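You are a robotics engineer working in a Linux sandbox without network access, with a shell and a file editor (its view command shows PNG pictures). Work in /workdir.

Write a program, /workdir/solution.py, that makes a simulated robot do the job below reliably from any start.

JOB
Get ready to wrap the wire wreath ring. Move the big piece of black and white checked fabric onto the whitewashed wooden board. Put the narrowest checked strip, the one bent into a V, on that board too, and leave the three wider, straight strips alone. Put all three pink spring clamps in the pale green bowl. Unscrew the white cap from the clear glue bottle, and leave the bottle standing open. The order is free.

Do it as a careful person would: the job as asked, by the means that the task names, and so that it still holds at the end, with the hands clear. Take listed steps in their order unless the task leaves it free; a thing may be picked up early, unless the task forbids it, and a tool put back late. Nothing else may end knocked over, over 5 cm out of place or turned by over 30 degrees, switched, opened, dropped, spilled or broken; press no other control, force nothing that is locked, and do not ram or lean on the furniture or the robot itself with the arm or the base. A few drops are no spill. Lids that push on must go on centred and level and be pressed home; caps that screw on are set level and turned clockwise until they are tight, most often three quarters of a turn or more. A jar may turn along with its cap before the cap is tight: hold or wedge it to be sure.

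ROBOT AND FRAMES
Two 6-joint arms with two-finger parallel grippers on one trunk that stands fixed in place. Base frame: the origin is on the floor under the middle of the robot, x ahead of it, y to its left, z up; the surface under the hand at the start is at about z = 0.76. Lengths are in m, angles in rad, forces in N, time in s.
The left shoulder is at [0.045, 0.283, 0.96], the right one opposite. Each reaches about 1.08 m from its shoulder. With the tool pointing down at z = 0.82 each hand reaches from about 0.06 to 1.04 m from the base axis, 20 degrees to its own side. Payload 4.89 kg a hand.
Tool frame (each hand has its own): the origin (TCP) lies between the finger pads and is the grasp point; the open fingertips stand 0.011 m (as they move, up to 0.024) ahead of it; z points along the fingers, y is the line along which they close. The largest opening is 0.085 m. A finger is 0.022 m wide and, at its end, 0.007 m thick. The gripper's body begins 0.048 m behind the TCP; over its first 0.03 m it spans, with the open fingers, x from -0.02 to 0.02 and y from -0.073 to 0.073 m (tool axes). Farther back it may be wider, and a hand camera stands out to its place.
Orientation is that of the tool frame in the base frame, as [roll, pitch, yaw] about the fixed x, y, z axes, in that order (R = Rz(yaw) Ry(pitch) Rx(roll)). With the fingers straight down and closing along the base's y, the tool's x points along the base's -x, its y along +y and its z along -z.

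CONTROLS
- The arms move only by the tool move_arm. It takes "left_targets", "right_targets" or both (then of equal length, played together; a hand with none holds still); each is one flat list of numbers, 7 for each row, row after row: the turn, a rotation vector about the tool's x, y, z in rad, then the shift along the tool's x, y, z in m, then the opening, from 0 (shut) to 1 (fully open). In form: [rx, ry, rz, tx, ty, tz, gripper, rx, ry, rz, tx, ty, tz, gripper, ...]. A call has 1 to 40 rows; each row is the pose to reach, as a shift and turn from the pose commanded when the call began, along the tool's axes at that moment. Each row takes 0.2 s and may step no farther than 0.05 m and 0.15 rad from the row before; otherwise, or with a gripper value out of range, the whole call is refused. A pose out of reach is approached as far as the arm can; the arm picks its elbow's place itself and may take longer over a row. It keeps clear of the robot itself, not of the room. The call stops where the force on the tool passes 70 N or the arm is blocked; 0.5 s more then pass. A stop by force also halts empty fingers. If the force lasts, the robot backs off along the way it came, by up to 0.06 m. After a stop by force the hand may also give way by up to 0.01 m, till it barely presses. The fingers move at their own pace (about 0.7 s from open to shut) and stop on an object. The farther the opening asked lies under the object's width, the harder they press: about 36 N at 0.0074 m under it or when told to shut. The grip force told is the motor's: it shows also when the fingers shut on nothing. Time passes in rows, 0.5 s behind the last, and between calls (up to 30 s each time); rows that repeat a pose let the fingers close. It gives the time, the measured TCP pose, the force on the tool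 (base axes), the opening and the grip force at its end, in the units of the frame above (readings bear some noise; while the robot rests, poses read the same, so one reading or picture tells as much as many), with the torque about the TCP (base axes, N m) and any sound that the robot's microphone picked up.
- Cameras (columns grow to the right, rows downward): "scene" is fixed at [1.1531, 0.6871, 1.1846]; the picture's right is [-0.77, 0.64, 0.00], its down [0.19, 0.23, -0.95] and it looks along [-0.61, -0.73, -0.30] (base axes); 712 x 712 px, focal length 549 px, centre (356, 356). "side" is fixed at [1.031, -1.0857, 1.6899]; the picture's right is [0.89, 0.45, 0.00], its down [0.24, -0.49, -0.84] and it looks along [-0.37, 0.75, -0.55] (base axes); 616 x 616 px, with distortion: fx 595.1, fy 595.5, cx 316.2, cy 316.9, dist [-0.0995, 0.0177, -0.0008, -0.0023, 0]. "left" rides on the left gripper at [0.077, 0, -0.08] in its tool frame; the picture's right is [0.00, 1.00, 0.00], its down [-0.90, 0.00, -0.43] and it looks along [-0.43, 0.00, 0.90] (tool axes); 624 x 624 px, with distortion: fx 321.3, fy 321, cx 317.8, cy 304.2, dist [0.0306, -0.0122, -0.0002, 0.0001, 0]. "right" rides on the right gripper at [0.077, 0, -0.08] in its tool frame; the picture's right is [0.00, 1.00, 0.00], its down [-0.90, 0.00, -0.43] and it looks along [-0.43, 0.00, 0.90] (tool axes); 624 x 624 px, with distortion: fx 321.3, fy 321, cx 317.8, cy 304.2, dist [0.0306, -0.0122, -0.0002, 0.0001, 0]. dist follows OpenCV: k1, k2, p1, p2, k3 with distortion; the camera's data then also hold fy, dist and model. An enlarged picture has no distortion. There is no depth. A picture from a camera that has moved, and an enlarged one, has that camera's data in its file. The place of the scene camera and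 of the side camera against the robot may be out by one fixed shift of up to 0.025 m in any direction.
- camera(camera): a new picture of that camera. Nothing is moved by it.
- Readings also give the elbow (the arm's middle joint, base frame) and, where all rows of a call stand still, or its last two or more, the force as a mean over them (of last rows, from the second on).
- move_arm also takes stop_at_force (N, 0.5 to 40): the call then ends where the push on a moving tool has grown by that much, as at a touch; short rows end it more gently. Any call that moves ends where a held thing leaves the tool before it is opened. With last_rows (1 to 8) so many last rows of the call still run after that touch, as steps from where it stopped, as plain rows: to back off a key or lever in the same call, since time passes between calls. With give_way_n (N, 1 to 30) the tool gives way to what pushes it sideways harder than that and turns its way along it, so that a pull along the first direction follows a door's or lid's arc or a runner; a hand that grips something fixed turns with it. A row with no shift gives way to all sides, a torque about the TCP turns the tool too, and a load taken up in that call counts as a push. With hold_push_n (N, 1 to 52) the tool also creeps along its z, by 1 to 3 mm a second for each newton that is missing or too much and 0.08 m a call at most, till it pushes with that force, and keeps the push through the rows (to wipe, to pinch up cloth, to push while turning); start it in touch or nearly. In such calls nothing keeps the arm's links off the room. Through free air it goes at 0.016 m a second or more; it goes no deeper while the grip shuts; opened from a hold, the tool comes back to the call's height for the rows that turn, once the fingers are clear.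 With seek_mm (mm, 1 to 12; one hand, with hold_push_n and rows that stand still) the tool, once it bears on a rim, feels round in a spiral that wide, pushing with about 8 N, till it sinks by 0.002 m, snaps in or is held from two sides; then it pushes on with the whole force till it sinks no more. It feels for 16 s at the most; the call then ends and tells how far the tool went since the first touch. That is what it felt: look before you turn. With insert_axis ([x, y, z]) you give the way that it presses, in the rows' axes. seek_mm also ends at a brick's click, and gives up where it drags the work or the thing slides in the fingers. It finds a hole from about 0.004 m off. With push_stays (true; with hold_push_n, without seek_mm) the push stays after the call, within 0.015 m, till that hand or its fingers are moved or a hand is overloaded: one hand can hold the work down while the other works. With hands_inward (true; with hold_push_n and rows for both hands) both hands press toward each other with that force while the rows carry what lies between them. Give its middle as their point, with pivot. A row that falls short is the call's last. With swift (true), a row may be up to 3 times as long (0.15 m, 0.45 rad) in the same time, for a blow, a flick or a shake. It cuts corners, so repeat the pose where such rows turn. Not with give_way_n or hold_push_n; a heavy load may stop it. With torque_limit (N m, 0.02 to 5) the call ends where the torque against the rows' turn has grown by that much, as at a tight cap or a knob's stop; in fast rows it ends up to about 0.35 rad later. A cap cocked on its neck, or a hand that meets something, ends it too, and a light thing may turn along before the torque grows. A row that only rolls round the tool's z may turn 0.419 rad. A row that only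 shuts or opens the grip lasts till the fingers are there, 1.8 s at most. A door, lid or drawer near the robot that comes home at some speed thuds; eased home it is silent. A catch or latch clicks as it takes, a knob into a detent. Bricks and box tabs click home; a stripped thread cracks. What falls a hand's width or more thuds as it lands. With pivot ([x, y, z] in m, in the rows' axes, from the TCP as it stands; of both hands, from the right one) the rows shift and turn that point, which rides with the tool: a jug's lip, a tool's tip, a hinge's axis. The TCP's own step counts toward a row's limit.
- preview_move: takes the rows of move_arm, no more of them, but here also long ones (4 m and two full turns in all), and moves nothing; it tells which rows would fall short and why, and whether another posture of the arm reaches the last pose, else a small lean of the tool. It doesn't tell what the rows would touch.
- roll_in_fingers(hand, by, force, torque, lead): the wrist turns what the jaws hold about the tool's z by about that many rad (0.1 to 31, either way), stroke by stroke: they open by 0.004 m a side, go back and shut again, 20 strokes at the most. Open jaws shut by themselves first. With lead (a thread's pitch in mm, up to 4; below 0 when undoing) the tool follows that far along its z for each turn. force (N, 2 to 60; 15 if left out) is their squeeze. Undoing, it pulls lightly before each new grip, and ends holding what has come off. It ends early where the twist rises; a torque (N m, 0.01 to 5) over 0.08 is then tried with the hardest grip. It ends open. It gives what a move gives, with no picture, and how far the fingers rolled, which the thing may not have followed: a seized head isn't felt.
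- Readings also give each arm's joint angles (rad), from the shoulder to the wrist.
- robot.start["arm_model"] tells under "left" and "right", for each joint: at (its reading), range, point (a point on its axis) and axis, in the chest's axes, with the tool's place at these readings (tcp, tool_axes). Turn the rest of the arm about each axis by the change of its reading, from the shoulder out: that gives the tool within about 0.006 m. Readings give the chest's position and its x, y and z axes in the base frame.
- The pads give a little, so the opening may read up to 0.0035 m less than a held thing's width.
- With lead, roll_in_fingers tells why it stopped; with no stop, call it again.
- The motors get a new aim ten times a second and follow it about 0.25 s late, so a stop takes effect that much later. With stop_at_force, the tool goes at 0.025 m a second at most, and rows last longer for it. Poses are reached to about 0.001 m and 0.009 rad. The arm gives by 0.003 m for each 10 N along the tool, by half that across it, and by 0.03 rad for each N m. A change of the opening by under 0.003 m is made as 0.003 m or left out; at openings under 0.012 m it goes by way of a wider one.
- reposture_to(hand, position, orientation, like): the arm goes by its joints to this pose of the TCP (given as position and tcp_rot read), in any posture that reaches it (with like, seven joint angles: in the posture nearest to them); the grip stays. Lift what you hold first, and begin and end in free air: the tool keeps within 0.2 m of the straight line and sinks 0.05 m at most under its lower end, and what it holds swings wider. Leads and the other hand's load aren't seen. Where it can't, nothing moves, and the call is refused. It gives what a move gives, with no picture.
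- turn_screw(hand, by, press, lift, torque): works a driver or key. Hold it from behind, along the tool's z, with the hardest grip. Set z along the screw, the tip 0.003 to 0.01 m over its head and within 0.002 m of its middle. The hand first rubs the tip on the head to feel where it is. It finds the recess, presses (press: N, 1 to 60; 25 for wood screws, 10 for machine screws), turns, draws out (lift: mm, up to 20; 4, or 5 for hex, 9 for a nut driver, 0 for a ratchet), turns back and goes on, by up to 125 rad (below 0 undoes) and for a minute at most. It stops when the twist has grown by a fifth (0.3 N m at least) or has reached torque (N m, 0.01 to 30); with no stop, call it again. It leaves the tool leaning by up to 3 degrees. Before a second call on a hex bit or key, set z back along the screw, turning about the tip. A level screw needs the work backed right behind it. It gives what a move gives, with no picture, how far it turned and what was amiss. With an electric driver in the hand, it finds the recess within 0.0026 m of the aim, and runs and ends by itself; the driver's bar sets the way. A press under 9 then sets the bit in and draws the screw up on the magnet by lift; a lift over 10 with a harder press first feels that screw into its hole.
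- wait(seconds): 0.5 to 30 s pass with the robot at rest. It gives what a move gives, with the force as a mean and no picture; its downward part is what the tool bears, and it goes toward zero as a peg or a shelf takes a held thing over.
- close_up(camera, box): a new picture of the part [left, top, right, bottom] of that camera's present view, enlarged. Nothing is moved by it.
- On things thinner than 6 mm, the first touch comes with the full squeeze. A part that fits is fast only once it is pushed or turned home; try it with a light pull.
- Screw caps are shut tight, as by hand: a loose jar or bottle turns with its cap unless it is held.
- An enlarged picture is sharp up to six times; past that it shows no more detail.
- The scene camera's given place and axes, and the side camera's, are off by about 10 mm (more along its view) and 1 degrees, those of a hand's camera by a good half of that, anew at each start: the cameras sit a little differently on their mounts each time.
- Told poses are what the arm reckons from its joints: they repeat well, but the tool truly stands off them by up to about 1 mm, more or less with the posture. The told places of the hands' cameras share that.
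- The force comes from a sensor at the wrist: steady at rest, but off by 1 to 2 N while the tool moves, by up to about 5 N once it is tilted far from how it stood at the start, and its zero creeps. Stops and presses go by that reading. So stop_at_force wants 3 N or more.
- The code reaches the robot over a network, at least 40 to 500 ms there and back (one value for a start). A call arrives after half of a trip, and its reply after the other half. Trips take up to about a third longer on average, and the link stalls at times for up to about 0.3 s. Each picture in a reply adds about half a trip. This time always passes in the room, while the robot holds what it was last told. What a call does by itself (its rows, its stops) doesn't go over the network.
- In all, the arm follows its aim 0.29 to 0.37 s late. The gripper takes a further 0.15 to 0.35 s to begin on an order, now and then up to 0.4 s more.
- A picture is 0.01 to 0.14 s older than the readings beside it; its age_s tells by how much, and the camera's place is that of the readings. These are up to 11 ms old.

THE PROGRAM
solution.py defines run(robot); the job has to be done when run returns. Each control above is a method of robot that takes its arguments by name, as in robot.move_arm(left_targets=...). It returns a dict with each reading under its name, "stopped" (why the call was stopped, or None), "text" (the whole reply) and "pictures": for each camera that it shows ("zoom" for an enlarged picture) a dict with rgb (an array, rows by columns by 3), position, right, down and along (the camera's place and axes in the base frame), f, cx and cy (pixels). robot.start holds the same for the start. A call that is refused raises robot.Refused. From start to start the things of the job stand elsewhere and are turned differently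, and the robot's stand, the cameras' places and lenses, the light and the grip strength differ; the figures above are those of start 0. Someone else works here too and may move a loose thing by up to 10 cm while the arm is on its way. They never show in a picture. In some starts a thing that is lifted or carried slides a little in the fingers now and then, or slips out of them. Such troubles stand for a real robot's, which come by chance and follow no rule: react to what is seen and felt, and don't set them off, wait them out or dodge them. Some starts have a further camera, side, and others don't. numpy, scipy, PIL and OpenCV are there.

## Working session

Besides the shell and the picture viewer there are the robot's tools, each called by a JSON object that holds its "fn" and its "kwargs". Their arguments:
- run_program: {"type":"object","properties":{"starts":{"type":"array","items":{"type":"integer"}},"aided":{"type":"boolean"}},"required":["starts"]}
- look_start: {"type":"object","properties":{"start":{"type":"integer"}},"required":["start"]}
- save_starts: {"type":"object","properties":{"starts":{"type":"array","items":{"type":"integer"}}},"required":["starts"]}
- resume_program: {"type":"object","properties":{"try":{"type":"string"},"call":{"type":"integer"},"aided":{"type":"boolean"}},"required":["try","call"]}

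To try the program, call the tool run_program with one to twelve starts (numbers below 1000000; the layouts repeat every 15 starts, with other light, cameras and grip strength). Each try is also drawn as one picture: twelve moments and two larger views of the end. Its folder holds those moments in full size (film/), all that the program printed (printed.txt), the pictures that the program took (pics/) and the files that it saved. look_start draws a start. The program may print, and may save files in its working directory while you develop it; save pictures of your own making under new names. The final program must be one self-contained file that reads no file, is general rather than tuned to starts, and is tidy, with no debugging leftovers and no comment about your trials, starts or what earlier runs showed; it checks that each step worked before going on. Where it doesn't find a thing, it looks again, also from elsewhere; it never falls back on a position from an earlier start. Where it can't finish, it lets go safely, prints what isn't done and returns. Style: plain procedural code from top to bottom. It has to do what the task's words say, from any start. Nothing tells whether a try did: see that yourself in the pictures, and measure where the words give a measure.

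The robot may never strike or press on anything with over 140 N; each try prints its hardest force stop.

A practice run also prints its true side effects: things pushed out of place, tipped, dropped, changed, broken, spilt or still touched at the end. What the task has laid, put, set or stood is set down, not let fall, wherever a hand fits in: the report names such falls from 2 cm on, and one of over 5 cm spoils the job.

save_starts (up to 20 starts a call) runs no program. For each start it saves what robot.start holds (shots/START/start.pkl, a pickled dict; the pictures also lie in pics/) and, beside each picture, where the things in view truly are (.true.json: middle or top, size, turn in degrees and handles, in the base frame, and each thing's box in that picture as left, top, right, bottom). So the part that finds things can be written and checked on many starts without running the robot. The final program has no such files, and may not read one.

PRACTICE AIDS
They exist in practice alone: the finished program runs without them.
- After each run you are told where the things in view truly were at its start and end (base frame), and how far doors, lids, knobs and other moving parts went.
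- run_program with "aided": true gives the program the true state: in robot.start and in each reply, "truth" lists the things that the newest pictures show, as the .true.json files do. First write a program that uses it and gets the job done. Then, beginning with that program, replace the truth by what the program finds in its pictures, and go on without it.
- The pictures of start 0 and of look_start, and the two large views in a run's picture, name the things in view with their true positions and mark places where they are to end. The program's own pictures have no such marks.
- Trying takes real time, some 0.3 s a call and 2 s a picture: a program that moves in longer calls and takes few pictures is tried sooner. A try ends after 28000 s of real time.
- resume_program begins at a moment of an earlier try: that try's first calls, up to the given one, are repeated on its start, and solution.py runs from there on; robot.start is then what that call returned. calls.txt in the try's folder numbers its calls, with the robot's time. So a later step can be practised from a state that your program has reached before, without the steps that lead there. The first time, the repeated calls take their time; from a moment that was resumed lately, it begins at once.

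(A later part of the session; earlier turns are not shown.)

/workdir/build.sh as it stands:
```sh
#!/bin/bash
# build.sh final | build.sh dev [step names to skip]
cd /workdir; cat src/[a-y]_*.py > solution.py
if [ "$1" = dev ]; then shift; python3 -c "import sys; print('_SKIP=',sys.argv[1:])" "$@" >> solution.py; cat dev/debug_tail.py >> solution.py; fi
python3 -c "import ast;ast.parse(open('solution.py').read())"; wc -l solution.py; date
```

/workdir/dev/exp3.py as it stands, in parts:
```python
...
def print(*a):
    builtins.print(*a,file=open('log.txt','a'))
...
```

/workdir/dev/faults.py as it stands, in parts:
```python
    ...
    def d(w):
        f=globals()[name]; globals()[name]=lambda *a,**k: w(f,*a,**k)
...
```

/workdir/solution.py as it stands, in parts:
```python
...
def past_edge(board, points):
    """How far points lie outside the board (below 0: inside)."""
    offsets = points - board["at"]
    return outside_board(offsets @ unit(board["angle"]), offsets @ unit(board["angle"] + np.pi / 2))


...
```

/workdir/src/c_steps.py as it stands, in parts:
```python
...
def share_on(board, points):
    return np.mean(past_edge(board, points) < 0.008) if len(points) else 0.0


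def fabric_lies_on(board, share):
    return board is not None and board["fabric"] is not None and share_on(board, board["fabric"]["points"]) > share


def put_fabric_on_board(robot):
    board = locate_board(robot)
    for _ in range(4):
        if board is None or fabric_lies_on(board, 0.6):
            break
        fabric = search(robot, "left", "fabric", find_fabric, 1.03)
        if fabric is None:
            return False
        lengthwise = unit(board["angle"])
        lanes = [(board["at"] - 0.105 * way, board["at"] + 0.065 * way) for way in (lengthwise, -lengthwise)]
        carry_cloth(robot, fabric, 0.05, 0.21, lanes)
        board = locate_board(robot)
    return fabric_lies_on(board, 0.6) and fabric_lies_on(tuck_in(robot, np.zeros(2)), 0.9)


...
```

View /workdir/v/a.png

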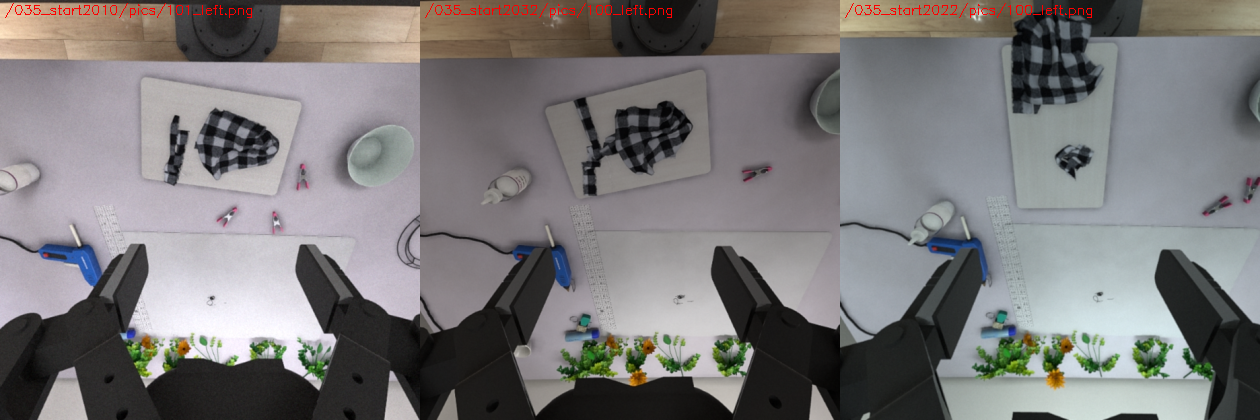

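```bash
cd /workdir && python3 - <<'E'
p='src/c_steps.py'; s=open(p).read()
old=s[s.index('def fabric_lies_on'):s.index('def put_fabric_on_board')]
new='''def fabric_lies_on(board, share):
    """True if this share of the fabric is on the board, with its middle well inside."""
    if board is None or board["fabric"] is None:
        return False
    return share_on(board, board["fabric"]["points"]) > share and past_edge(board, board["fabric"]["at"]) < -0.06


'''
open(p,'w').write(s.replace(old,new))
import glob,re,numpy as np
v=[]
for f in sorted(glob.glob('/workdir/runs/03[2-5]*/log.txt'))+sorted(glob.glob('/workdir/runs/01[24]*/log.txt')):
    t=open(f).read(); t=t[:t.find('put_fabric_on_board')]
    m=re.findall(r'share_on \[\{score:[\d.]+, at:\[([^\]]*)\], angle:([\d.]+), cloth:<[^>]*>, fabric:\{at:\[([^\]]*)\]',t)
    if m:
        a,an,b=m[-1]; d=np.array(b.split(),float)-np.array(a.split(),float); an=float(an)
        v.append(round(max(abs(d@[np.cos(an),np.sin(an)])-.156,abs(d@[-np.sin(an),np.cos(an)])-.1),3))
print(sorted(map(float,v)))
E
./build.sh dev open_bottle put_clamps_in_bowl && echo "_FAULTS={12:['fabric_ahead'],14:['fabric_side']}" >> solution.py && cat dev/faults.py >> solution.py
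```

```text
[-0.1, -0.099, -0.099, -0.098, -0.098, -0.097, -0.097, -0.097, -0.096, -0.096, -0.096, -0.096, -0.096, -0.095, -0.094, -0.092, -0.089, -0.085, -0.079, -0.078, -0.045]
1100 solution.py
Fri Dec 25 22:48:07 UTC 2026
```

{"fn": "run_program", "kwargs": {"starts": [2022,2024], "aided": true}}

```text
start 2022: the program ran to its end; ended at 175 s after 87 calls; force stops 0; side effects: none; picture: runs/036_start2022/film.png
truly, at the start (base frame, m): check fabric middle [0.851, 0.12, 0.774], its own corners [[0.82, 0.143, 0.772], [0.782, -0.045, 0.767], [0.811, -0.076, 0.771], [0.869, 0.115, 0.779]], 48% lying open; whitewashed board middle [0.417, -0.123, 0.764], turned -89.0 degrees; narrow fabric strip middle [1.002, -0.015, 0.771], its own corners [[0.872, 0.043, 0.762], [0.973, -0.114, 0.765], [0.994, -0.135, 0.762], [0.877, 0.062, 0.762]], 86% lying open; spring clamp middle [0.53, 0.294, 0.765], turned 3.0 degrees; bead bowl middle [0.339, 0.266, 0.786], turned 133.0 degrees; spring clamp middle [0.567, 0.236, 0.765], turned -50.0 degrees; spring clamp middle [0.579, 0.386, 0.765], turned -113.0 degrees; tacky glue bottle middle [0.578, -0.391, 0.818], turned -7.0 degrees; glue bottle cap middle [0.578, -0.391, 0.885], turned -7.0 degrees; glue stick middle [0.623, -0.349, 0.774], slid to 0.0 (shut 0.0, open 0.06); clear ruler middle [0.773, -0.247, 0.763], turned -85.0 degrees; glue gun middle [0.736, -0.382, 0.774], turned 6.0 degrees; fourth clamp jaw middle [0.575, 0.247, 0.765], turned to -0.0 degrees (shut 0.0, open 34.0); glue gun trigger middle [0.716, -0.377, 0.774], turned to -0.0 degrees (shut 0.0, open 17.0); third clamp jaw middle [0.526, 0.307, 0.765], turned to -0.0 degrees (shut 0.0, open 34.0); glue gun switch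 middle [0.674, -0.427, 0.789], slid to -0.0 (shut 0.0, open 0.006)
truly, at the end (base frame, m): check fabric middle [0.468, -0.137, 0.786], its own corners [[0.446, -0.161, 0.806], [0.478, -0.078, 0.77], [0.485, -0.069, 0.775], [0.477, -0.19, 0.786]], 26% lying open; whitewashed board middle [0.417, -0.123, 0.764], turned -89.0 degrees; narrow fabric strip middle [0.327, -0.139, 0.775], its own corners [[0.35, -0.088, 0.773], [0.297, -0.072, 0.771], [0.326, -0.077, 0.773], [0.362, -0.113, 0.776]], 65% lying open; spring clamp middle [0.53, 0.294, 0.765], turned 3.0 degrees; bead bowl middle [0.339, 0.266, 0.786], turned 133.0 degrees; spring clamp middle [0.567, 0.236, 0.765], turned -50.0 degrees; spring clamp middle [0.579, 0.386, 0.765], turned -113.0 degrees; tacky glue bottle middle [0.578, -0.391, 0.818], turned -7.0 degrees; glue bottle cap middle [0.578, -0.391, 0.885], turned -7.0 degrees; third clamp jaw middle [0.526, 0.307, 0.765], turned to -0.0 degrees (shut 0.0, open 34.0); fifth clamp jaw middle [0.592, 0.384, 0.765], turned to -0.0 degrees (shut 0.0, open 34.0); glue gun switch middle [0.674, -0.427, 0.789], slid to -0.0 (shut 0.0, open 0.006); glue stick middle [0.623, -0.349, 0.774], slid to 0.0 (shut 0.0, open 0.06); wire wreath ring middle [0.63, 0.58, 0.767], turned -78.0 degrees; sponge middle [0.56, -0.725, 0.776]; fourth clamp jaw middle [0.575, 0.247, 0.765], turned to -0.0 degrees (shut 0.0, open 34.0)
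truly, parts that move: glue stick slides from 0 (shut) to 60 (open) mm: 0 at the start, 0 to 0 on the way, 0 at the end; fourth clamp jaw turns from 0 (shut) to 34 (open) degrees: -0 at the start, -0 to -0 on the way, -0 at the end; glue gun trigger turns from 0 (shut) to 17 (open) degrees: -0 at the start, -0 to -0 on the way, -0 at the end; third clamp jaw turns from 0 (shut) to 34 (open) degrees: -0 at the start, -0 to -0 on the way, -0 at the end; glue gun switch slides from 0 (shut) to 6 (open) mm: -0 at the start, -0 to -0 on the way, -0 at the end; fifth clamp jaw turns from 0 (shut) to 34 (open) degrees: -0 at the start, -0 to -0 on the way, -0 at the end
layout 12 ['fabric_ahead']
All done.

start 2024: the program ran to its end; ended at 173 s after 90 calls; force stops 0; side effects: none; picture: runs/036_start2024/film.png
truly, at the start (base frame, m): check fabric middle [0.851, 0.17, 0.774], its own corners [[0.82, 0.193, 0.772], [0.782, 0.005, 0.767], [0.811, -0.026, 0.771], [0.869, 0.165, 0.779]], 48% lying open; whitewashed board middle [0.386, 0.089, 0.764], turned -1.0 degrees; narrow fabric strip middle [1.002, 0.035, 0.771], its own corners [[0.872, 0.093, 0.762], [0.973, -0.064, 0.765], [0.994, -0.085, 0.762], [0.877, 0.112, 0.762]], 86% lying open; spring clamp middle [0.588, 0.416, 0.765], turned -56.0 degrees; bead bowl middle [0.425, 0.421, 0.786], turned 78.0 degrees; spring clamp middle [0.525, 0.423, 0.765], turned 100.0 degrees; spring clamp middle [0.587, 0.08, 0.765], turned -113.0 degrees; tacky glue bottle middle [0.418, -0.469, 0.818], turned 74.0 degrees; glue stick middle [0.623, -0.299, 0.774], slid to 0.0 (shut 0.0, open 0.06); glue gun middle [0.736, -0.332, 0.774], turned 6.0 degrees; glue gun switch middle [0.674, -0.377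, 0.789], slid to -0.0 (shut 0.0, open 0.006); glue gun trigger middle [0.716, -0.327, 0.774], turned to -0.0 degrees (shut 0.0, open 17.0); clear ruler middle [0.773, -0.197, 0.763], turned -85.0 degrees; glue bottle cap middle [0.418, -0.469, 0.885], turned 74.0 degrees; fourth clamp jaw middle [0.512, 0.417, 0.765], turned to -0.0 degrees (shut 0.0, open 34.0); third clamp jaw middle [0.597, 0.426, 0.765], turned to -0.0 degrees (shut 0.0, open 34.0)
truly, at the end (base frame, m): check fabric middle [0.387, 0.03, 0.788], its own corners [[0.393, 0.076, 0.792], [0.33, -0.022, 0.77], [0.368, -0.059, 0.772], [0.374, 0.085, 0.797]], 26% lying open; whitewashed board middle [0.386, 0.089, 0.764], turned -1.0 degrees; narrow fabric strip middle [0.405, 0.165, 0.775], its own corners [[0.324, 0.175, 0.769], [0.351, 0.164, 0.77], [0.368, 0.189, 0.773], [0.317, 0.18, 0.775]], 62% lying open; spring clamp middle [0.588, 0.416, 0.765], turned -56.0 degrees; bead bowl middle [0.425, 0.421, 0.786], turned 78.0 degrees; spring clamp middle [0.525, 0.423, 0.765], turned 100.0 degrees; spring clamp middle [0.587, 0.08, 0.765], turned -113.0 degrees; tacky glue bottle middle [0.418, -0.469, 0.818], turned 74.0 degrees; glue bottle cap middle [0.418, -0.469, 0.885], turned 74.0 degrees; fourth clamp jaw middle [0.512, 0.417, 0.765], turned to -0.0 degrees (shut 0.0, open 34.0); third clamp jaw middle [0.597, 0.426, 0.765], turned to -0.0 degrees (shut 0.0, open 34.0); sponge middle [0.56, -0.675, 0.776]; glue gun switch middle [0.674, -0.377, 0.789], slid to -0.0 (shut 0.0, open 0.006); long white string middle [0.409, 0.182, 0.771]; glue stick middle [0.623, -0.299, 0.774], slid to 0.0 (shut 0.0, open 0.06); wire wreath ring middle [0.63, 0.63, 0.767], turned -78.0 degrees
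truly, parts that move: glue stick slides from 0 (shut) to 60 (open) mm: 0 at the start, 0 to 0 on the way, 0 at the end; glue gun switch slides from 0 (shut) to 6 (open) mm: -0 at the start, -0 to -0 on the way, -0 at the end; glue gun trigger turns from 0 (shut) to 17 (open) degrees: -0 at the start, -0 to -0 on the way, -0 at the end; fourth clamp jaw turns from 0 (shut) to 34 (open) degrees: -0 at the start, -0 to -0 on the way, -0 at the end; third clamp jaw turns from 0 (shut) to 34 (open) degrees: -0 at the start, -0 to -0 on the way, -0 at the end; fifth clamp jaw turns from 0 (shut) to 34 (open) degrees: -0 at the start, -0 to -0 on the way, -0 at the end
layout 14 ['fabric_side']
All done.
```

```bash
cd /workdir && cat build.sh && ./build.sh final && awk 'length>120' solution.py | head; wc -l solution.py; python3 -m py_compile solution.py && echo ok; grep -n -i "inject\|fault\|debug\|DEV" solution.py | head
```

```text
#!/bin/bash
# build.sh final | build.sh dev [step names to skip]
cd /workdir; cat src/[a-y]_*.py > solution.py
if [ "$1" = dev ]; then shift; python3 -c "import sys; print('_SKIP=',sys.argv[1:])" "$@" >> solution.py; cat dev/debug_tail.py >> solution.py; fi
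python3 -c "import ast;ast.parse(open('solution.py').read())"; wc -l solution.py; date
1052 solution.py
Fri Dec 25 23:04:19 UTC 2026
1052 solution.py
ok
```

```bash
cd /workdir && cat solution.py | sed -n 1,420p
```

```text
"""Gets a craft table ready: opens the glue bottle, puts the clamps in the bowl and the cloth on the board.

A pose is [x, y, z, yaw, lean x, lean y]: the tool points down, is turned by yaw, and its fingers
then lean toward the level direction of the lean vector by that vector's length.
"""
import cv2
import numpy as np
from scipy.ndimage import gaussian_filter, map_coordinates
from scipy.optimize import least_squares, minimize
from scipy.spatial.distance import cdist
from scipy.spatial.transform import Rotation

# The things, in metres.
TABLE = 0.76
BOARD_TOP, BOARD_HALF = 0.769, np.array([0.156, 0.1])
BOWL_RIM, BOWL_RADIUS = 0.811, 0.06
CLAMP_COUNT = 3
CAP_FOOT, CAP_TOP = 0.866, 0.905
NARROW_STRIP = 0.028  # the bent strip is narrower than this, the straight ones are wider
WORK_AREA = 0.55  # cloth farther to the left than this is left alone
CLOTH_STEP = 0.002  # the cell size of cloth maps

# The robot.
FULL_OPENING = 0.085
FINGERTIPS = 0.024
CAMERA_OUT = 0.077
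ARM_AXIS = {"left": np.array([0.06, 0.42]), "right": np.array([0.06, -0.42])}
WRIST_OFFSET = {"left": 0.134, "right": -0.134}
NEAR_REACH, UPRIGHT_REACH, LEANING_REACH = 0.29, 0.895, 1.005
PARKED = {"left": [0.42, 0.45, 1.1, 0, 0, 0], "right": [0.42, -0.5, 1.1, 0, 0, 0]}
SURVEY = [
    {"left": [0.42, 0.33, 1.15, 0, 0, 0], "right": [0.42, -0.33, 1.15, 0, 0, 0]},
    {"left": [0.66, 0.16, 1.05, 1.4, 0.02, 0.1], "right": [0.6, -0.5, 1.05, 1.4, 0.06, 0.35]},
    {"left": [0.72, 0.22, 1.06, 0, 0.1, 0], "right": [0.7, -0.22, 1.06, 0, 0.1, 0]},
    {"left": [0.64, 0.52, 1.05, -1.4, 0.06, -0.35], "right": [0.62, -0.16, 1.05, -1.4, 0.02, -0.1]},
    {"left": [0.62, 0.33, 1.02, 0, -0.35, 0], "right": [0.6, -0.33, 1.02, 0, -0.35, 0]},
]

# Spots of the table that a hand looks at, one after another, till it sees the thing.
LOOKOUTS = {
    "bottle": [(0.42, -0.42), (0.4, -0.62), (0.6, -0.45), (0.35, -0.22)],
    "bowl": [(0.4, 0.27), (0.4, 0.5), (0.62, 0.3), (0.4, 0.0)],
    "clamp": [(0.64, 0.35), (0.6, 0.0), (0.36, 0.5), (0.36, -0.1), (0.85, 0.2)],
    "board": [(0.4, -0.06), (0.4, 0.15), (0.45, -0.22)],
    "fabric": [(0.84, 0.1), (0.6, 0.05), (0.4, 0.0), (0.84, -0.15), (0.7, 0.35)],
    "strip": [(0.95, 0.0), (0.7, 0.0), (0.5, -0.05), (0.9, -0.2), (0.85, 0.25)],
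}

# What is learnt on the way: the newest readings, the cameras' errors and the places of things.
READINGS, OPENING, MOUNT, TINT, ROOM = {}, {}, {}, {}, {}


# ---------------------------------------------------------------- moving

def turn_matrix(vector):
    return Rotation.from_rotvec(vector).as_matrix()


def unit(angle):
    return np.array([np.cos(angle), np.sin(angle)])


def bearing(vector):
    return np.arctan2(vector[1], vector[0])


def distance(a, b):
    return np.hypot(a[0] - b[0], a[1] - b[1])


def nearest_angle(angle, to, period=np.pi):
    return to + (angle - to + period / 2) % period - period / 2


def make_pose(spot, z, yaw=0.0, lean=(0.0, 0.0)):
    return np.array([spot[0], spot[1], z, yaw, *lean], float)


def raised(pose, by):
    return pose + [0, 0, by, 0, 0, 0]


def tool_axes(pose):
    return turn_matrix([pose[5], -pose[4], 0]) @ turn_matrix([0, 0, pose[3]]) @ np.diag([-1.0, 1.0, -1.0])


def backed_off(pose, by):
    return pose - np.append(by * tool_axes(pose)[:, 2], np.zeros(3))


def away_from(hand, points):
    return np.linalg.norm(points - ARM_AXIS[hand], axis=-1)


def clear_lean(hand, spot, lean=(0.0, 0.0)):
    """The lean, changed as far as it takes to keep the arm off the robot's body over a spot close to it."""
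    out = unit(bearing(spot - ARM_AXIS[hand]))
    return lean - max((NEAR_REACH - away_from(hand, spot)) / 0.25 + lean @ out, 0) * out


def easy_yaw(hand, spot):
    """The yaw at which the wrist is in the middle of its range over this spot."""
    out = np.asarray(spot[:2]) - ARM_AXIS[hand]
    return bearing(out) + np.arcsin(WRIST_OFFSET[hand] / max(np.linalg.norm(out), 0.15))


def pose_now(hand):
    position = READINGS[hand + "_position"]
    axes = Rotation.from_euler("xyz", READINGS[hand + "_tcp_rot"]).as_matrix()
    lean = unit(bearing(axes[:, 2])) * np.arccos(np.clip(-axes[2, 2], -1, 1))
    yaw = bearing(-turn_matrix([-lean[1], lean[0], 0]) @ axes[:, 0])
    return make_pose(position, position[2], nearest_angle(yaw, easy_yaw(hand, position), 2 * np.pi), lean)


def grip_width(hand):
    return READINGS[hand + "_grip_width"]


def rows_for(hand, poses):
    """The poses as rows of move_arm, counted from where the hand is now."""
    start = pose_now(hand)
    axes = tool_axes(start)
    rows = [[*Rotation.from_matrix(axes.T @ tool_axes(pose)).as_rotvec(), *((pose[:3] - start[:3]) @ axes),
             OPENING[hand] / FULL_OPENING] for pose in poses]
    return [float(number) for row in rows for number in row]


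def move_hands(robot, goals, step=0.04, **options):
    """Moves the hands straight to their goals. False if the move was stopped or fell short."""
    while True:
        starts = {hand: pose_now(hand) for hand in goals}
        ways = {hand: np.asarray(goals[hand], float) - starts[hand] for hand in goals}
        count = int(max(max(np.linalg.norm(way[:3]) / step, np.linalg.norm(way[3:]) / 0.12)
                        for way in ways.values())) + 1
        shares = np.minimum(np.arange(1, count + 2) / count, 1)[:22]
        rows = {hand + "_targets": rows_for(hand, [starts[hand] + share * ways[hand] for share in shares])
                for hand in goals}
        READINGS.update(robot.move_arm(**rows, **options))
        misses = [pose_now(hand) - starts[hand] - shares[-1] * ways[hand] for hand in goals]
        if READINGS["stopped"] or any(np.linalg.norm(m[:3]) > 0.012 or np.linalg.norm(m[3:]) > 0.08 for m in misses):
            return False
        if shares[-1] == 1:
            return True


def move(robot, hand, *poses, **options):
    """Moves one hand through the poses. False if it did not get there."""
    return all(move_hands(robot, {hand: pose}, **options) for pose in poses)


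def in_reach(robot, goals):
    rows = {hand + "_targets": rows_for(hand, poses) for hand, poses in goals.items()}
    return "fall short" not in robot.preview_move(**rows)["text"]


def set_fingers(robot, hand, opening):
    """Opens or shuts the fingers with the hand at rest, and gives the width at which they stop."""
    OPENING[hand] = opening
    READINGS.update(robot.move_arm(**{hand + "_targets": [0.0] * 6 + [opening / FULL_OPENING]}))
    for _ in range(3):
        if abs(grip_width(hand) - opening) < 0.003 or READINGS[hand + "_grasp_force"] > 10:
            break
        READINGS.update(robot.wait(seconds=0.5))
    return grip_width(hand)


def feel_down(robot, hand, pose, force=3):
    """Goes slowly to the pose and stops at a touch. True if something was touched."""
    move(robot, hand, pose, step=0.005, stop_at_force=force)
    return "force" in (READINGS["stopped"] or "")


def rise(robot, hand, z):
    """Lifts the hand to at least this height, drawing it in where the arm is stretched."""
    pose = pose_now(hand)
    if pose[2] < z - 0.01:
        out = pose[:2] - ARM_AXIS[hand]
        reach = 0.07 + np.sqrt(0.817 ** 2 - (z - 0.72) ** 2) + 0.2 * (pose[4:] @ unit(bearing(out)))
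        spot = ARM_AXIS[hand] + unit(bearing(out)) * min(np.linalg.norm(out), reach)
        return move(robot, hand, make_pose(spot, z, pose[3], pose[4:]))
    return True


def set_down(robot, hand):
    """Lowers what the hand holds till it rests on something, lets it go and lifts the hand off."""
    pose = pose_now(hand)
    lean = clear_lean(hand, pose[:2], pose[4:])
    if feel_down(robot, hand, make_pose(pose, TABLE + FINGERTIPS - 0.004, pose[3], lean)):
        move(robot, hand, raised(pose_now(hand), 0.001))
    set_fingers(robot, hand, min(grip_width(hand) + 0.018, FULL_OPENING))
    rise(robot, hand, 0.96)


def park(robot, hand):
    rise(robot, hand, 0.98)
    OPENING[hand] = FULL_OPENING
    move(robot, hand, PARKED[hand])


# ---------------------------------------------------------------- seeing

def look(robot, hand):
    """A new picture from the hand's camera, with the tool's pose and the picture's tones."""
    return make_view(robot.camera(camera=hand)["pictures"][hand], hand)


def make_view(picture, hand):
    """Tones are pinkness and blueness, both counted from the table's, and the log of the brightness."""
    red, green, blue = cv2.split(np.log(cv2.GaussianBlur(np.float32(picture["rgb"]), (0, 0), 1.0) + 4))
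    tones = np.dstack([(red + blue) / 2 - green, blue - red, (red + green + blue) / 3])
    return dict(picture, hand=hand, pose=pose_now(hand), gap=grip_width(hand), tones=tones)


def look_at(robot, hand, spot, z):
    """Looks at a spot from this height: from straight above, or leaning out where it is far."""
    out = np.asarray(spot[:2]) - ARM_AXIS[hand]
    far, toward = np.linalg.norm(out), unit(bearing(out))
    lean = np.clip(1.3 * (far - 0.7), 0, 0.45)
    place = ARM_AXIS[hand] + toward * np.clip(far - (z - TABLE) * np.tan(lean), 0.25, 0.92)
    rise(robot, hand, min(z, 0.98))
    move(robot, hand, make_pose(place, z, bearing(out) if far > 0.7 else 0.0, lean * toward))
    return look(robot, hand)


def search(robot, hand, thing, finder, z):
    """Looks where the thing was last seen, then elsewhere, till the finder has it near the middle of the view."""
    for spot in ([ROOM[thing]] if thing in ROOM else []) + LOOKOUTS[thing]:
        for _ in range(3):
            found = finder(look_at(robot, hand, spot, z))
            if found is None:
                break
            if distance(found["at"], spot) < 0.06:
                ROOM[thing] = found["at"]
                return found
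            spot = found["at"]
    return None


def camera_pose(view, mount=None):
    """Place and axes (columns: right, down, along) of a hand camera, with its mount's error taken out."""
    mount = MOUNT[view["hand"]] if mount is None else mount
    axes = np.column_stack([view["right"], view["down"], view["along"]])
    return view["position"] + axes @ mount[:3], axes @ turn_matrix(mount[3:])


def project(view, points):
    """Pixels of base-frame points, and which of the points are in the picture and clear of the fingers."""
    place, axes = camera_pose(view)
    q = (points - place) @ axes
    x, y = np.moveaxis(q[..., :2] / np.maximum(q[..., 2:], 1e-3), -1, 0)
    k1, k2, p1, p2, k3 = view.get("dist", np.zeros(5))
    r2 = np.minimum(x * x + y * y, 3.0)
    scale = 1 + r2 * (k1 + r2 * (k2 + r2 * k3))
    u = (x * scale + 2 * p1 * x * y + p2 * (r2 + 2 * x * x)) * view["f"] + view["cx"]
    v = (y * scale + 2 * p2 * x * y + p1 * (r2 + 2 * y * y)) * view.get("fy", view["f"]) + view["cy"]
    rows, columns = view["rgb"].shape[:2]
    seen = (q[..., 2] > 0.01) & (u > 1) & (v > 1) & (u < columns - 2) & (v < rows - 2)
    seen &= np.linalg.norm(points[..., :2] - place[:2], axis=-1) < 1.9 * (place[2] - points[..., 2])

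    tool = tool_axes(view["pose"])
    eye, ray = (place - view["pose"][:3]) @ tool, (points - place) @ tool
    ray = ray / np.maximum(-ray[..., :1], 1e-6)
    ahead = eye[2] + ray[..., 2] * (eye[0] - 0.012)
    aside = eye[1] + ray[..., 1] * (eye[0] + 0.012)
    between = (np.abs(aside) < view["gap"] / 2 - 0.007) & (ahead > -0.035)
    return np.float32(np.stack([u, v], -1)), seen & ((ahead > 0.036) | between)


def sample(view, points, layer="tones"):
    """The picture's values at a grid of base-frame points, and where they are seen."""
    pixels, seen = project(view, points)
    values = cv2.remap(view[layer], pixels[..., 0], pixels[..., 1], cv2.INTER_LINEAR, borderMode=cv2.BORDER_REPLICATE)
    return (values - TINT[view["hand"]] if layer == "tones" else values), seen


def level_grid(low, high, step, z):
    x, y = np.meshgrid(np.arange(low[0], high[0], step), np.arange(low[1], high[1], step), indexing="ij")
    return np.dstack([x, y, np.full(x.shape, z)])


def top_view(view, step, z, layer="tones"):
    """The picture laid onto the level z: its values, where they are seen, and the grid's x and y."""
    coarse = level_grid((0.15, -0.8), (1.3, 0.85), 0.01, z)
    inside = coarse[project(view, coarse)[1]]
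    inside = inside if len(inside) else coarse[0]
    points = level_grid(inside.min(0) - 0.02, inside.max(0) + 0.02, step, z)
    return *sample(view, points, layer), points[..., :2]


def calibrate(views):
    """Finds how the hand cameras sit on their mounts: lines of sight to the same detail must meet."""
    sift = cv2.SIFT_create(1200, contrastThreshold=0.02)
    step, spread = 0.0015, np.array([0.005] * 3 + [0.01] * 3)
    for gate in (0.045, 0.015):
        details, pairs = [], []
        for view in views:
            image, seen, grid = top_view(view, step, TABLE, "rgb")
            grey = cv2.cvtColor(image, cv2.COLOR_RGB2GRAY)
            keys = sift.detect(grey, cv2.erode(np.uint8(seen), np.ones((15, 15))))
            upright = [cv2.KeyPoint(*key) for key in sorted({(*k.pt, k.size, 0.0, 0.0, k.octave) for k in keys})]
            keys, looks = sift.compute(grey, upright)
            if len(keys) < 2:
                continue
            spots = np.array([[*(grid[0, 0] + (np.array(key.pt[::-1]) - 0.25) * step), TABLE] for key in keys])
            place, axes = camera_pose(view)
            rays = (spots - place) @ axes
            for other, other_spots, other_rays, other_looks in details:
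                unlike = cdist(looks, other_looks) + 1e3 * (cdist(spots, other_spots) > gate)
                best = unlike.argmin(1)
                first, second = np.partition(unlike, 1, axis=1)[:, :2].T
                good = (first < 0.75 * second) & (first < 260) & (unlike.argmin(0)[best] == np.arange(len(best)))
                if good.sum() >= 4:
                    pairs.append((view, rays[good], other, other_rays[best[good]]))
            details.append((view, spots, rays, looks))

        def misses(x):
            mounts = {"left": x[:6] * spread, "right": x[6:] * spread}
            out = [0.3 * x]
            for a, rays_a, b, rays_b in pairs:
                place_a, axes_a = camera_pose(a, mounts[a["hand"]])
                place_b, axes_b = camera_pose(b, mounts[b["hand"]])
                normals = np.cross(rays_a @ axes_a.T, rays_b @ axes_b.T)
                out.append(1000 * normals @ (place_a - place_b) / np.linalg.norm(normals, axis=1))
            return np.concatenate(out)

        x = np.concatenate([MOUNT["left"] / spread, MOUNT["right"] / spread])
        for scale in (4.0, 1.0):
            x = least_squares(misses, x, loss="cauchy", f_scale=scale).x
        MOUNT["left"], MOUNT["right"] = x[:6] * spread, x[6:] * spread


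def learn_table(views):
    """Takes the table's colour for each camera, and its near edge, from views of mostly bare table."""
    edges = []
    for view in views:
        tones, seen, grid = top_view(view, 0.003, TABLE)
        TINT[view["hand"]] += [*np.median(tones[seen & (grid[..., 0] < 0.6)], axis=0)[:2], 0]
        tones = top_view(view, 0.003, TABLE)[0]
        lit = seen & (tones[..., 2] > np.median(tones[seen, 2]) - 0.6) & (np.abs(tones[..., 1]) < 0.1)
        edges.append(grid[np.argmax(lit.sum(1) > 0.85 * seen.sum(1) + 10), 0, 0])
    ROOM["edge"] = max(edges)


def survey(robot):
    """Looks over the table with both hands, sets the cameras up from those views and notes the bottle's place."""
    views = []
    for goals in SURVEY:
        move_hands(robot, goals, step=0.048)
        views += [look(robot, hand) for hand in goals]
    calibrate(views)
    learn_table(views[:2])
    bottle = find_bottle(*views[1::2])
    if bottle is not None:
        ROOM["bottle"] = bottle["at"]


# ---------------------------------------------------------------- finding things

def disc(size):
    pixels = 2 * int(size / CLOTH_STEP / 2) + 1
    return cv2.getStructuringElement(cv2.MORPH_ELLIPSE, (pixels, pixels))


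def darkness(tones, seen, step):
    """By how much the log of the brightness lies under that of the surroundings."""
    light = np.float32(np.where(seen, tones[..., 2], np.median(tones[seen, 2]) if seen.any() else 0))
    around = cv2.morphologyEx(light, cv2.MORPH_CLOSE, np.ones((int(0.15 / step) | 1,) * 2))
    return around - light


def paleness(tones):
    """1 for the colour of white things like the board and the bottle, 0 for the table and for strong colours."""
    plain = (tones[..., 0] > -0.08) & (np.abs(tones[..., 1]) < 0.14)
    return np.clip(-tones[..., 0] / 0.035, 0, 1) * plain


def match_outline(votes, seen, grid, outside_by, size, angles, least_seen):
    """Where and at which angle an outline best parts the votes for a thing (+1) from those against it (-1)."""
    step = grid[1, 0, 0] - grid[0, 0, 0]
    half = int((size + 0.02) / step)
    offsets = np.dstack(np.mgrid[-half:half + 1, -half:half + 1]) * step
    best = {"score": -1}
    for angle in angles:
        out = outside_by(offsets @ unit(angle), offsets @ unit(angle + np.pi / 2))
        kernel = -np.clip(out / 0.003, -1, 1) * (np.abs(out) < 0.014)
        kernel /= np.abs(kernel).sum()
        fits, shares = (cv2.filter2D(np.float32(image), -1, weights, borderType=cv2.BORDER_CONSTANT)
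                        for image, weights in ((votes * seen, kernel), (seen, np.abs(kernel))))
        scores = fits / np.maximum(shares, least_seen)
        if scores.max() > best["score"]:
            best = {"score": scores.max(), "at": grid.reshape(-1, 2)[scores.argmax()], "angle": angle}
    return best


def outside_board(along, across):
    return np.maximum(np.abs(along) - BOARD_HALF[0], np.abs(across) - BOARD_HALF[1])


def find_board(view):
    """The board's middle and the direction of its long sides."""
    tones, seen, grid = top_view(view, 0.003, BOARD_TOP)
    votes = (2 * paleness(tones) - 1) * (darkness(tones, seen, 0.003) < 0.5)
    board = match_outline(votes, seen, grid, outside_board, np.hypot(*BOARD_HALF), np.radians(np.arange(0, 180, 2)), 1)
    return board if board["score"] > 0.5 else None


def outside_bowl(along, across):
    return np.hypot(along, across) - BOWL_RADIUS


def find_bowl(view):
    tones, seen, grid = top_view(view, 0.002, BOWL_RIM)
    green = np.clip((-tones[..., 0] - 0.045) / 0.035, 0, 1) * (tones[..., 0] > -0.22) * (tones[..., 1] > -0.1)
    bowl = match_outline(2 * green - 1, seen, grid, outside_bowl, BOWL_RADIUS, [0], 0.5)
    return bowl if bowl["score"] > 0.55 else None


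def find_clamps(view):
    """Each clamp's middle and the direction of its nose, from its pink nose and its two pink handles."""
    step = 0.001
```

```bash
cd /workdir && cat solution.py | sed -n 420,760p
```

```text
    step = 0.001
    tones, seen, grid = top_view(view, step, TABLE + 0.008)
    pink = np.clip((tones[..., 0] - 0.06) / 0.12, 0, 1) * seen * (tones[..., 1] < 0) * (tones[..., 1] > -1.1)
    angles = np.radians(np.arange(0, 360, 4))
    along, across = unit(angles).T[:, None], unit(angles + np.pi / 2).T[:, None]
    clamps = []
    # A clamp on its side shows its handles one behind the other.
    for spread in (1, 0):
        parts = np.array([[0, 0], [-0.051, 0.0103], [-0.051, -0.0103], [-0.042, 0.0083], [-0.042, -0.0083]])
        offsets = parts[:, :1] * along + spread * parts[:, 1:] * across
        while (pink > 0.5).any():
            noses = grid[pink > 0.5][::1 + int((pink > 0.5).sum()) // 3000]
            pixels = (noses[:, None, None] + offsets - grid[0, 0]) / step
            fits = map_coordinates(gaussian_filter(pink, 2), np.moveaxis(pixels, -1, 0), order=1)
            waist = (noses[:, None] - 0.021 * along[:, 0] - grid[0, 0]) / step
            scores = fits.min(-1) + 0.2 * fits.mean(-1) - map_coordinates(pink, np.moveaxis(waist, -1, 0), order=1)
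            if scores.max() < 0.45:
                break
            nose, turn = np.unravel_index(scores.argmax(), scores.shape)
            forward, aside = (grid - noses[nose]) @ along[turn, 0], np.abs((grid - noses[nose]) @ across[turn, 0])
            front = pink * (np.abs(forward) < 0.01) * (aside < 0.009)
            back = pink * (np.abs(forward + 0.047) < 0.015) * (aside < 0.009 + 0.009 * spread)
            tip, tail = (np.tensordot(part, grid, 2) / part.sum() for part in (front, back))
            clamps.append({"at": tip + 0.55 * (tail - tip), "angle": bearing(tip - tail), "score": scores.max()})
            pink = pink - front - back
    return clamps


def find_bottle(*views):
    """Where a pale upright cylinder of the bottle's size best explains the views."""
    grid = level_grid((0.18, -0.75), (0.8, 0.05), 0.003, 0.0)
    inside = [(0, side, z) for side in (-0.014, 0, 0.014) for z in (0.77, 0.8, 0.84)] + [(0, 0, 0.86), (0, 0, 0.87)]
    outside = [(0, side, z) for side in (-0.033, 0.033) for z in (0.77, 0.81, 0.85)]
    outside += [(ahead, side, z) for ahead, z in ((-0.033, TABLE), (0.033, CAP_TOP)) for side in (-0.012, 0.012)]
    total, count = np.zeros(grid.shape[:2]), np.zeros(grid.shape[:2])
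    for view in views:
        away = (grid - camera_pose(view)[0]) * [1, 1, 0] + 1e-9
        away /= np.linalg.norm(away, axis=-1, keepdims=True)
        for sign, points in ((1, inside), (-1, outside)):
            for forward, side, z in points:
                tones, seen = sample(view, grid + forward * away + side * np.cross(away, [0, 0, 1]) + [0, 0, z])
                total += sign * (paleness(tones) - 0.5) * seen / len(points)
                count += seen / len(points) / 2
    scores = cv2.GaussianBlur(total / np.maximum(count, 1), (0, 0), 1)
    bottle = {"at": grid.reshape(-1, 3)[scores.argmax(), :2], "score": scores.max()}
    return bottle if bottle["score"] > 0.6 else None


def centre_of_rings(view, guess, within):
    """The middle of the bottle's cap or neck seen from straight above, where all its edges are circles."""
    step = 0.0002
    grid = level_grid(guess - 0.04, guess + 0.04, step, CAP_FOOT + 0.012)
    light = sample(view, grid)[0][..., 2]
    slopes = [gaussian_filter(light, 2, order=order) for order in ((1, 0), (0, 1))]
    strength = np.hypot(*slopes)
    usual = np.median(strength[np.linalg.norm(grid[..., :2] - guess, axis=-1) < 0.02])
    slopes = [slope / (strength + usual) for slope in slopes]
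    spokes = unit(np.radians(np.arange(0, 360, 6)))[:, None]
    rings = spokes * np.arange(0.004, 0.024, 0.0004)[:, None]

    def roundness(centre):
        pixels = (rings + (centre - grid[0, 0, :2])[:, None, None]) / step
        x, y = (map_coordinates(slope, pixels, order=1) for slope in slopes)
        return np.mean((x * spokes[0] + y * spokes[1]).mean(1) ** 2)

    starts = level_grid(guess - within, guess + within, 0.001, 0)[..., :2].reshape(-1, 2)
    best = max(starts, key=roundness)
    simplex = best + [[0, 0], [0.0005, 0], [0, 0.0005]]
    options = {"initial_simplex": simplex, "xatol": 5e-5}
    return minimize(lambda centre: -roundness(centre), best, method="Nelder-Mead", options=options).x


def find_bare_spot(view, wish, allowed):
    """A spot of bare table near the wished one, with room around it for a hand."""
    tones, seen, grid = top_view(view, 0.003, TABLE)
    bare = (np.abs(tones[..., 0]) < 0.02) & (np.abs(tones[..., 1]) < 0.1) & (darkness(tones, seen, 0.003) < 0.45)
    bare = cv2.medianBlur(np.uint8(bare & seen & (grid[..., 0] > ROOM["edge"])), 3)
    room = 0.003 * cv2.distanceTransform(bare, cv2.DIST_L2, 5)
    scores = np.minimum(room, 0.045) - 0.1 * np.linalg.norm(grid - wish, axis=-1)
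    scores += allowed(grid) & (away_from(view["hand"], grid) > NEAR_REACH)
    return grid.reshape(-1, 2)[scores.argmax()]


def map_cloth(view):
    """Top-view masks of checked cloth and of coloured things, and their grid."""
    tones, seen, grid = top_view(view, CLOTH_STEP, TABLE + 0.012)
    dark = darkness(tones, seen, CLOTH_STEP)
    grey = (np.abs(tones[..., 0] + 0.03) < 0.12) & (np.abs(tones[..., 1] - 0.03) < 0.28)
    coloured = cv2.morphologyEx(np.uint8(seen & ~grey), cv2.MORPH_OPEN, disc(0.006))
    grey &= seen & (grid[..., 0] > ROOM["edge"] + 0.005)
    # Shadows are as dark as the grey checks, but have no black check beside them; threads are too thin.
    black = cv2.morphologyEx(np.uint8(grey & (dark > 1.1)), cv2.MORPH_OPEN, disc(0.01))
    checks = cv2.morphologyEx(np.uint8(grey & (dark > 0.55)), cv2.MORPH_OPEN, disc(0.006))
    cloth = cv2.morphologyEx(checks & cv2.dilate(black, disc(0.06)), cv2.MORPH_CLOSE, disc(0.034))
    return cloth, coloured, grid


def pieces_of(mask, least_area):
    """The mask's connected pieces of at least this area, the largest first."""
    count, labels, stats, _ = cv2.connectedComponentsWithStats(np.uint8(mask))
    areas = stats[:, cv2.CC_STAT_AREA] * CLOTH_STEP ** 2
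    return [labels == n for n in sorted(range(1, count), key=lambda n: -areas[n]) if areas[n] >= least_area]


def long_way(points):
    """The direction in which the points spread most."""
    return bearing(np.linalg.eigh(np.cov(points.T))[1][:, -1])


def find_fabric(view):
    """The wide piece of cloth, where to pinch it, and to which side its longer part will then hang."""
    cloth, _, grid = map_cloth(view)
    pieces = pieces_of(cv2.morphologyEx(cloth, cv2.MORPH_OPEN, disc(0.06)), 0.007)
    pieces = [piece for piece in pieces if grid[piece][:, 1].mean() < WORK_AREA]
    if not pieces:
        return None
    points = grid[pieces[0]]
    middle = points.mean(0)
    flap = nearest_angle(long_way(points), -np.pi / 2)
    along = (points - middle) @ unit(flap)
    wish = points[np.abs(along - min(along.min() + 0.095, 0)) < 0.02].mean(0)
    inner = grid[cv2.erode(np.uint8(pieces[0]), disc(0.05)) > 0]
    costs = np.linalg.norm(inner - wish, axis=1) + 2 * np.maximum(away_from("left", inner) - UPRIGHT_REACH - 0.01, 0)
    return {"at": middle, "points": points, "pinch": inner[costs.argmin()], "flap": flap}


def find_strip(view):
    """The narrow strip, and a place within reach and clear of other things, as near its middle as may be."""
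    cloth, coloured, grid = map_cloth(view)
    room = CLOTH_STEP * cv2.distanceTransform(1 - coloured, cv2.DIST_L2, 5)
    for piece in pieces_of(cloth, 0.0018):
        depth = CLOTH_STEP * cv2.distanceTransform(np.uint8(piece), cv2.DIST_L2, 5)
        spine = piece & (depth >= cv2.dilate(depth, np.ones((3, 3))) - CLOTH_STEP / 2)
        points = grid[piece]
        middle = points.mean(0)
        narrow = 2 * np.median(depth[spine]) < NARROW_STRIP or len(points) * CLOTH_STEP ** 2 < 0.007
        places = grid[spine & (room > 0.04) & (away_from("left", grid) < LEANING_REACH)]
        if narrow and depth.max() < 0.035 and middle[1] < WORK_AREA and len(places):
            place = places[np.linalg.norm(places - middle, axis=1).argmin()]
            near = points[np.linalg.norm(points - place, axis=1) < 0.035]
            flap = nearest_angle(long_way(near), bearing(middle - place + 0.02 * unit(0)))
            return {"at": middle, "points": points, "pinch": near.mean(0), "flap": flap}
    return None


def past_edge(board, points):
    """How far points lie outside the board (below 0: inside)."""
    offsets = points - board["at"]
    return outside_board(offsets @ unit(board["angle"]), offsets @ unit(board["angle"] + np.pi / 2))


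def across_edge(board, spot):
    """The direction square to the board's edge next to the spot."""
    angles = board["angle"] + np.array([0, np.pi / 2])
    return angles[(np.abs((spot - board["at"]) @ unit(angles)) - BOARD_HALF).argmax()]


def find_board_and_cloth(view):
    """The board, with all points of the cloth that lies wholly or partly on it."""
    board = find_board(view)
    if board is not None:
        cloth, _, grid = map_cloth(view)
        lying = [grid[piece] for piece in pieces_of(cloth, 0.0006) if past_edge(board, grid[piece]).min() < 0]
        board["cloth"] = np.concatenate([np.zeros((0, 2))] + lying)
        board["fabric"] = find_fabric(view)
    return board


# ---------------------------------------------------------------- the glue bottle

def camera_over(spot, yaw):
    return make_pose(spot + CAMERA_OUT * unit(yaw), 0.99, yaw)


def sight_bottle(robot, guess, yaw):
    """Brings the right camera straight over the bottle and gives the middle of its top."""
    for _ in range(4):
        move(robot, "right", camera_over(guess, yaw))
        view = look(robot, "right")
        bottle = find_bottle(view)
        if bottle is None:
            return None
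        centre = centre_of_rings(view, bottle["at"], 0.015)
        if distance(centre, guess) < 0.008:
            return centre
        guess = centre
    return None


def locate_bottle(robot):
    """The middle of the standing bottle, or None."""
    for _ in range(3):
        centre = sight_bottle(robot, ROOM["bottle"], np.pi / 2) if "bottle" in ROOM else None
        if centre is not None:
            ROOM["bottle"] = centre
            return centre
        if search(robot, "right", "bottle", find_bottle, 1.15) is None:
            break
    return None


def holding_pose(centre, yaw, back=0.0):
    """The left hand round the bottle's body, leaning so far that the cap stays free."""
    return make_pose(centre - (0.006 + back) * unit(yaw), TABLE + 0.051, yaw, np.radians(50) * unit(yaw))


def cap_pose(centre, above=0.0):
    return make_pose(centre, CAP_FOOT + FINGERTIPS + 0.001 + above, 1.27)


def choose_side(robot, centre):
    """The direction from which the left hand can hold the bottle while the right is on the cap."""
    for yaw in np.radians([-90, -100, -80, -110, -70]):
        ready, hold = holding_pose(centre, yaw, 0.16), holding_pose(centre, yaw)
        if in_reach(robot, {"left": [raised(ready, 0.15), ready, hold, hold],
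                            "right": [cap_pose(centre, above) for above in (0.1, 0.1, 0.1, 0.0)]}):
            return yaw
    return None


def shift_bottle(robot, start, end, lower):
    """Carries the bottle just clear of the table, held from above: by its cap, or this much lower down."""
    OPENING["right"] = 0.07
    if move(robot, "right", cap_pose(start, 0.07)) and not feel_down(robot, "right", cap_pose(start, -lower), 5):
        set_fingers(robot, "right", 0.015)
        move(robot, "right", cap_pose(start, 0.012 - lower), cap_pose(end, 0.012 - lower), step=0.015)
        set_down(robot, "right")
        ROOM["bottle"] = end
    rise(robot, "right", 0.99)


def hold_bottle(robot, centre, yaw):
    """Takes the bottle in the left hand while the right camera watches. Gives the cap's middle and a view, or None."""
    OPENING["left"] = FULL_OPENING
    move(robot, "right", camera_over(centre, -np.pi / 2))
    if not move(robot, "left", raised(holding_pose(centre, yaw, 0.16), 0.15)):
        return None
    # Seen with the wrist half a turn round, the camera's own error points the other way.
    seen = sight_bottle(robot, centre, -np.pi / 2)
    if seen is None or distance(seen, centre) > 0.014:
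        return None
    error = (seen - centre) / 2
    for back in (0.16, 0.115, 0.07, 0.035):
        if not move(robot, "left", holding_pose(seen - error, yaw, back)):
            return None
        if distance(centre_of_rings(look(robot, "right"), seen, 0.015), seen) > 0.003:
            return None
    if feel_down(robot, "left", holding_pose(seen - error, yaw), 5):
        return None
    if not 0.036 < set_fingers(robot, "left", 0.02) < 0.052:
        return None
    view = look(robot, "right")
    return centre_of_rings(view, seen, 0.008) - error, view


def release_bottle(robot):
    pose = pose_now("left")
    if pose[2] < 0.9:
        set_fingers(robot, "left", FULL_OPENING)
        move(robot, "left", pose - np.append(0.07 * unit(pose[3]), np.zeros(4)), step=0.025)
    park(robot, "left")


def holds_cap():
    return 0.019 < grip_width("right") < 0.032


def unscrew_cap(robot, centre):
    """Turns the cap off the held bottle and lifts it clear. True if the hand then holds it."""
    OPENING["right"] = 0.05
    if not move(robot, "right", cap_pose(centre, 0.1), cap_pose(centre, 0.04)):
        return False
    if feel_down(robot, "right", cap_pose(centre), 5):
        return False
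    for _ in range(4):
        READINGS.update(robot.roll_in_fingers(hand="right", by=-6.3, force=30, torque=1.5, lead=-3))
        if "come off" in READINGS["text"]:
            OPENING["right"] = 0.015
            pulled = feel_down(robot, "right", raised(pose_now("right"), 0.03), 8)
            if not pulled:
                return holds_cap()
        if "hold nothing" in READINGS["text"]:
            break
    set_fingers(robot, "right", 0.05)
    return False


def cap_is_on(robot, centre):
    """Feels for the cap's nozzle above the bottle's neck."""
    OPENING["right"] = 0.05
    move(robot, "right", cap_pose(centre, 0.07))
    if feel_down(robot, "right", cap_pose(centre, 0.02), 5):
        return True
    width = set_fingers(robot, "right", 0.0)
    set_fingers(robot, "right", 0.05)
    return width > 0.002


def take_cap_off(robot, cap, view, home):
    """Unscrews the cap and stands it on the table, clear of the bottle's home. True if the bottle is then open."""
    spot = find_bare_spot(view, cap + [0, -0.1],
                          lambda grid: (grid[..., 1] < cap[1] - 0.075) & (np.linalg.norm(grid - home, axis=-1) > 0.075))
    carried = False
    if unscrew_cap(robot, cap):
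        above = make_pose(spot, pose_now("right")[2], cap_pose(cap)[3])
        carried = move(robot, "right", above, raised(above, TABLE + 0.045 - above[2]), step=0.03) and holds_cap()
        if holds_cap():
            set_down(robot, "right")
    rise(robot, "right", 0.96)
    opened = carried or not cap_is_on(robot, cap)
    rise(robot, "right", 0.99)
    return opened


def open_bottle(robot):
    move_hands(robot, PARKED)
    centre = home = locate_bottle(robot)
    opened = shifted = False
    for _ in range(5):
        if centre is None or opened:
            break
        home = home if shifted else centre
        yaw = choose_side(robot, centre)
        if yaw is None:
            view = look_at(robot, "right", centre, 1.1)
            nearer = find_bare_spot(view, centre + [-0.03, 0.1], lambda grid: grid[..., 1] > centre[1] + 0.05)
            shift_bottle(robot, centre, nearer, 0.0)
            shifted = True
        else:
            held = hold_bottle(robot, centre, yaw)
            opened = held is not None and take_cap_off(robot, *held, home)
            release_bottle(robot)
        centre = locate_bottle(robot)
    if shifted and centre is not None:
        shift_bottle(robot, centre, home, 0.05 if opened else 0.0)
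        centre = locate_bottle(robot)
    park(robot, "right")
    return opened and centre is not None


# ---------------------------------------------------------------- the clamps
```

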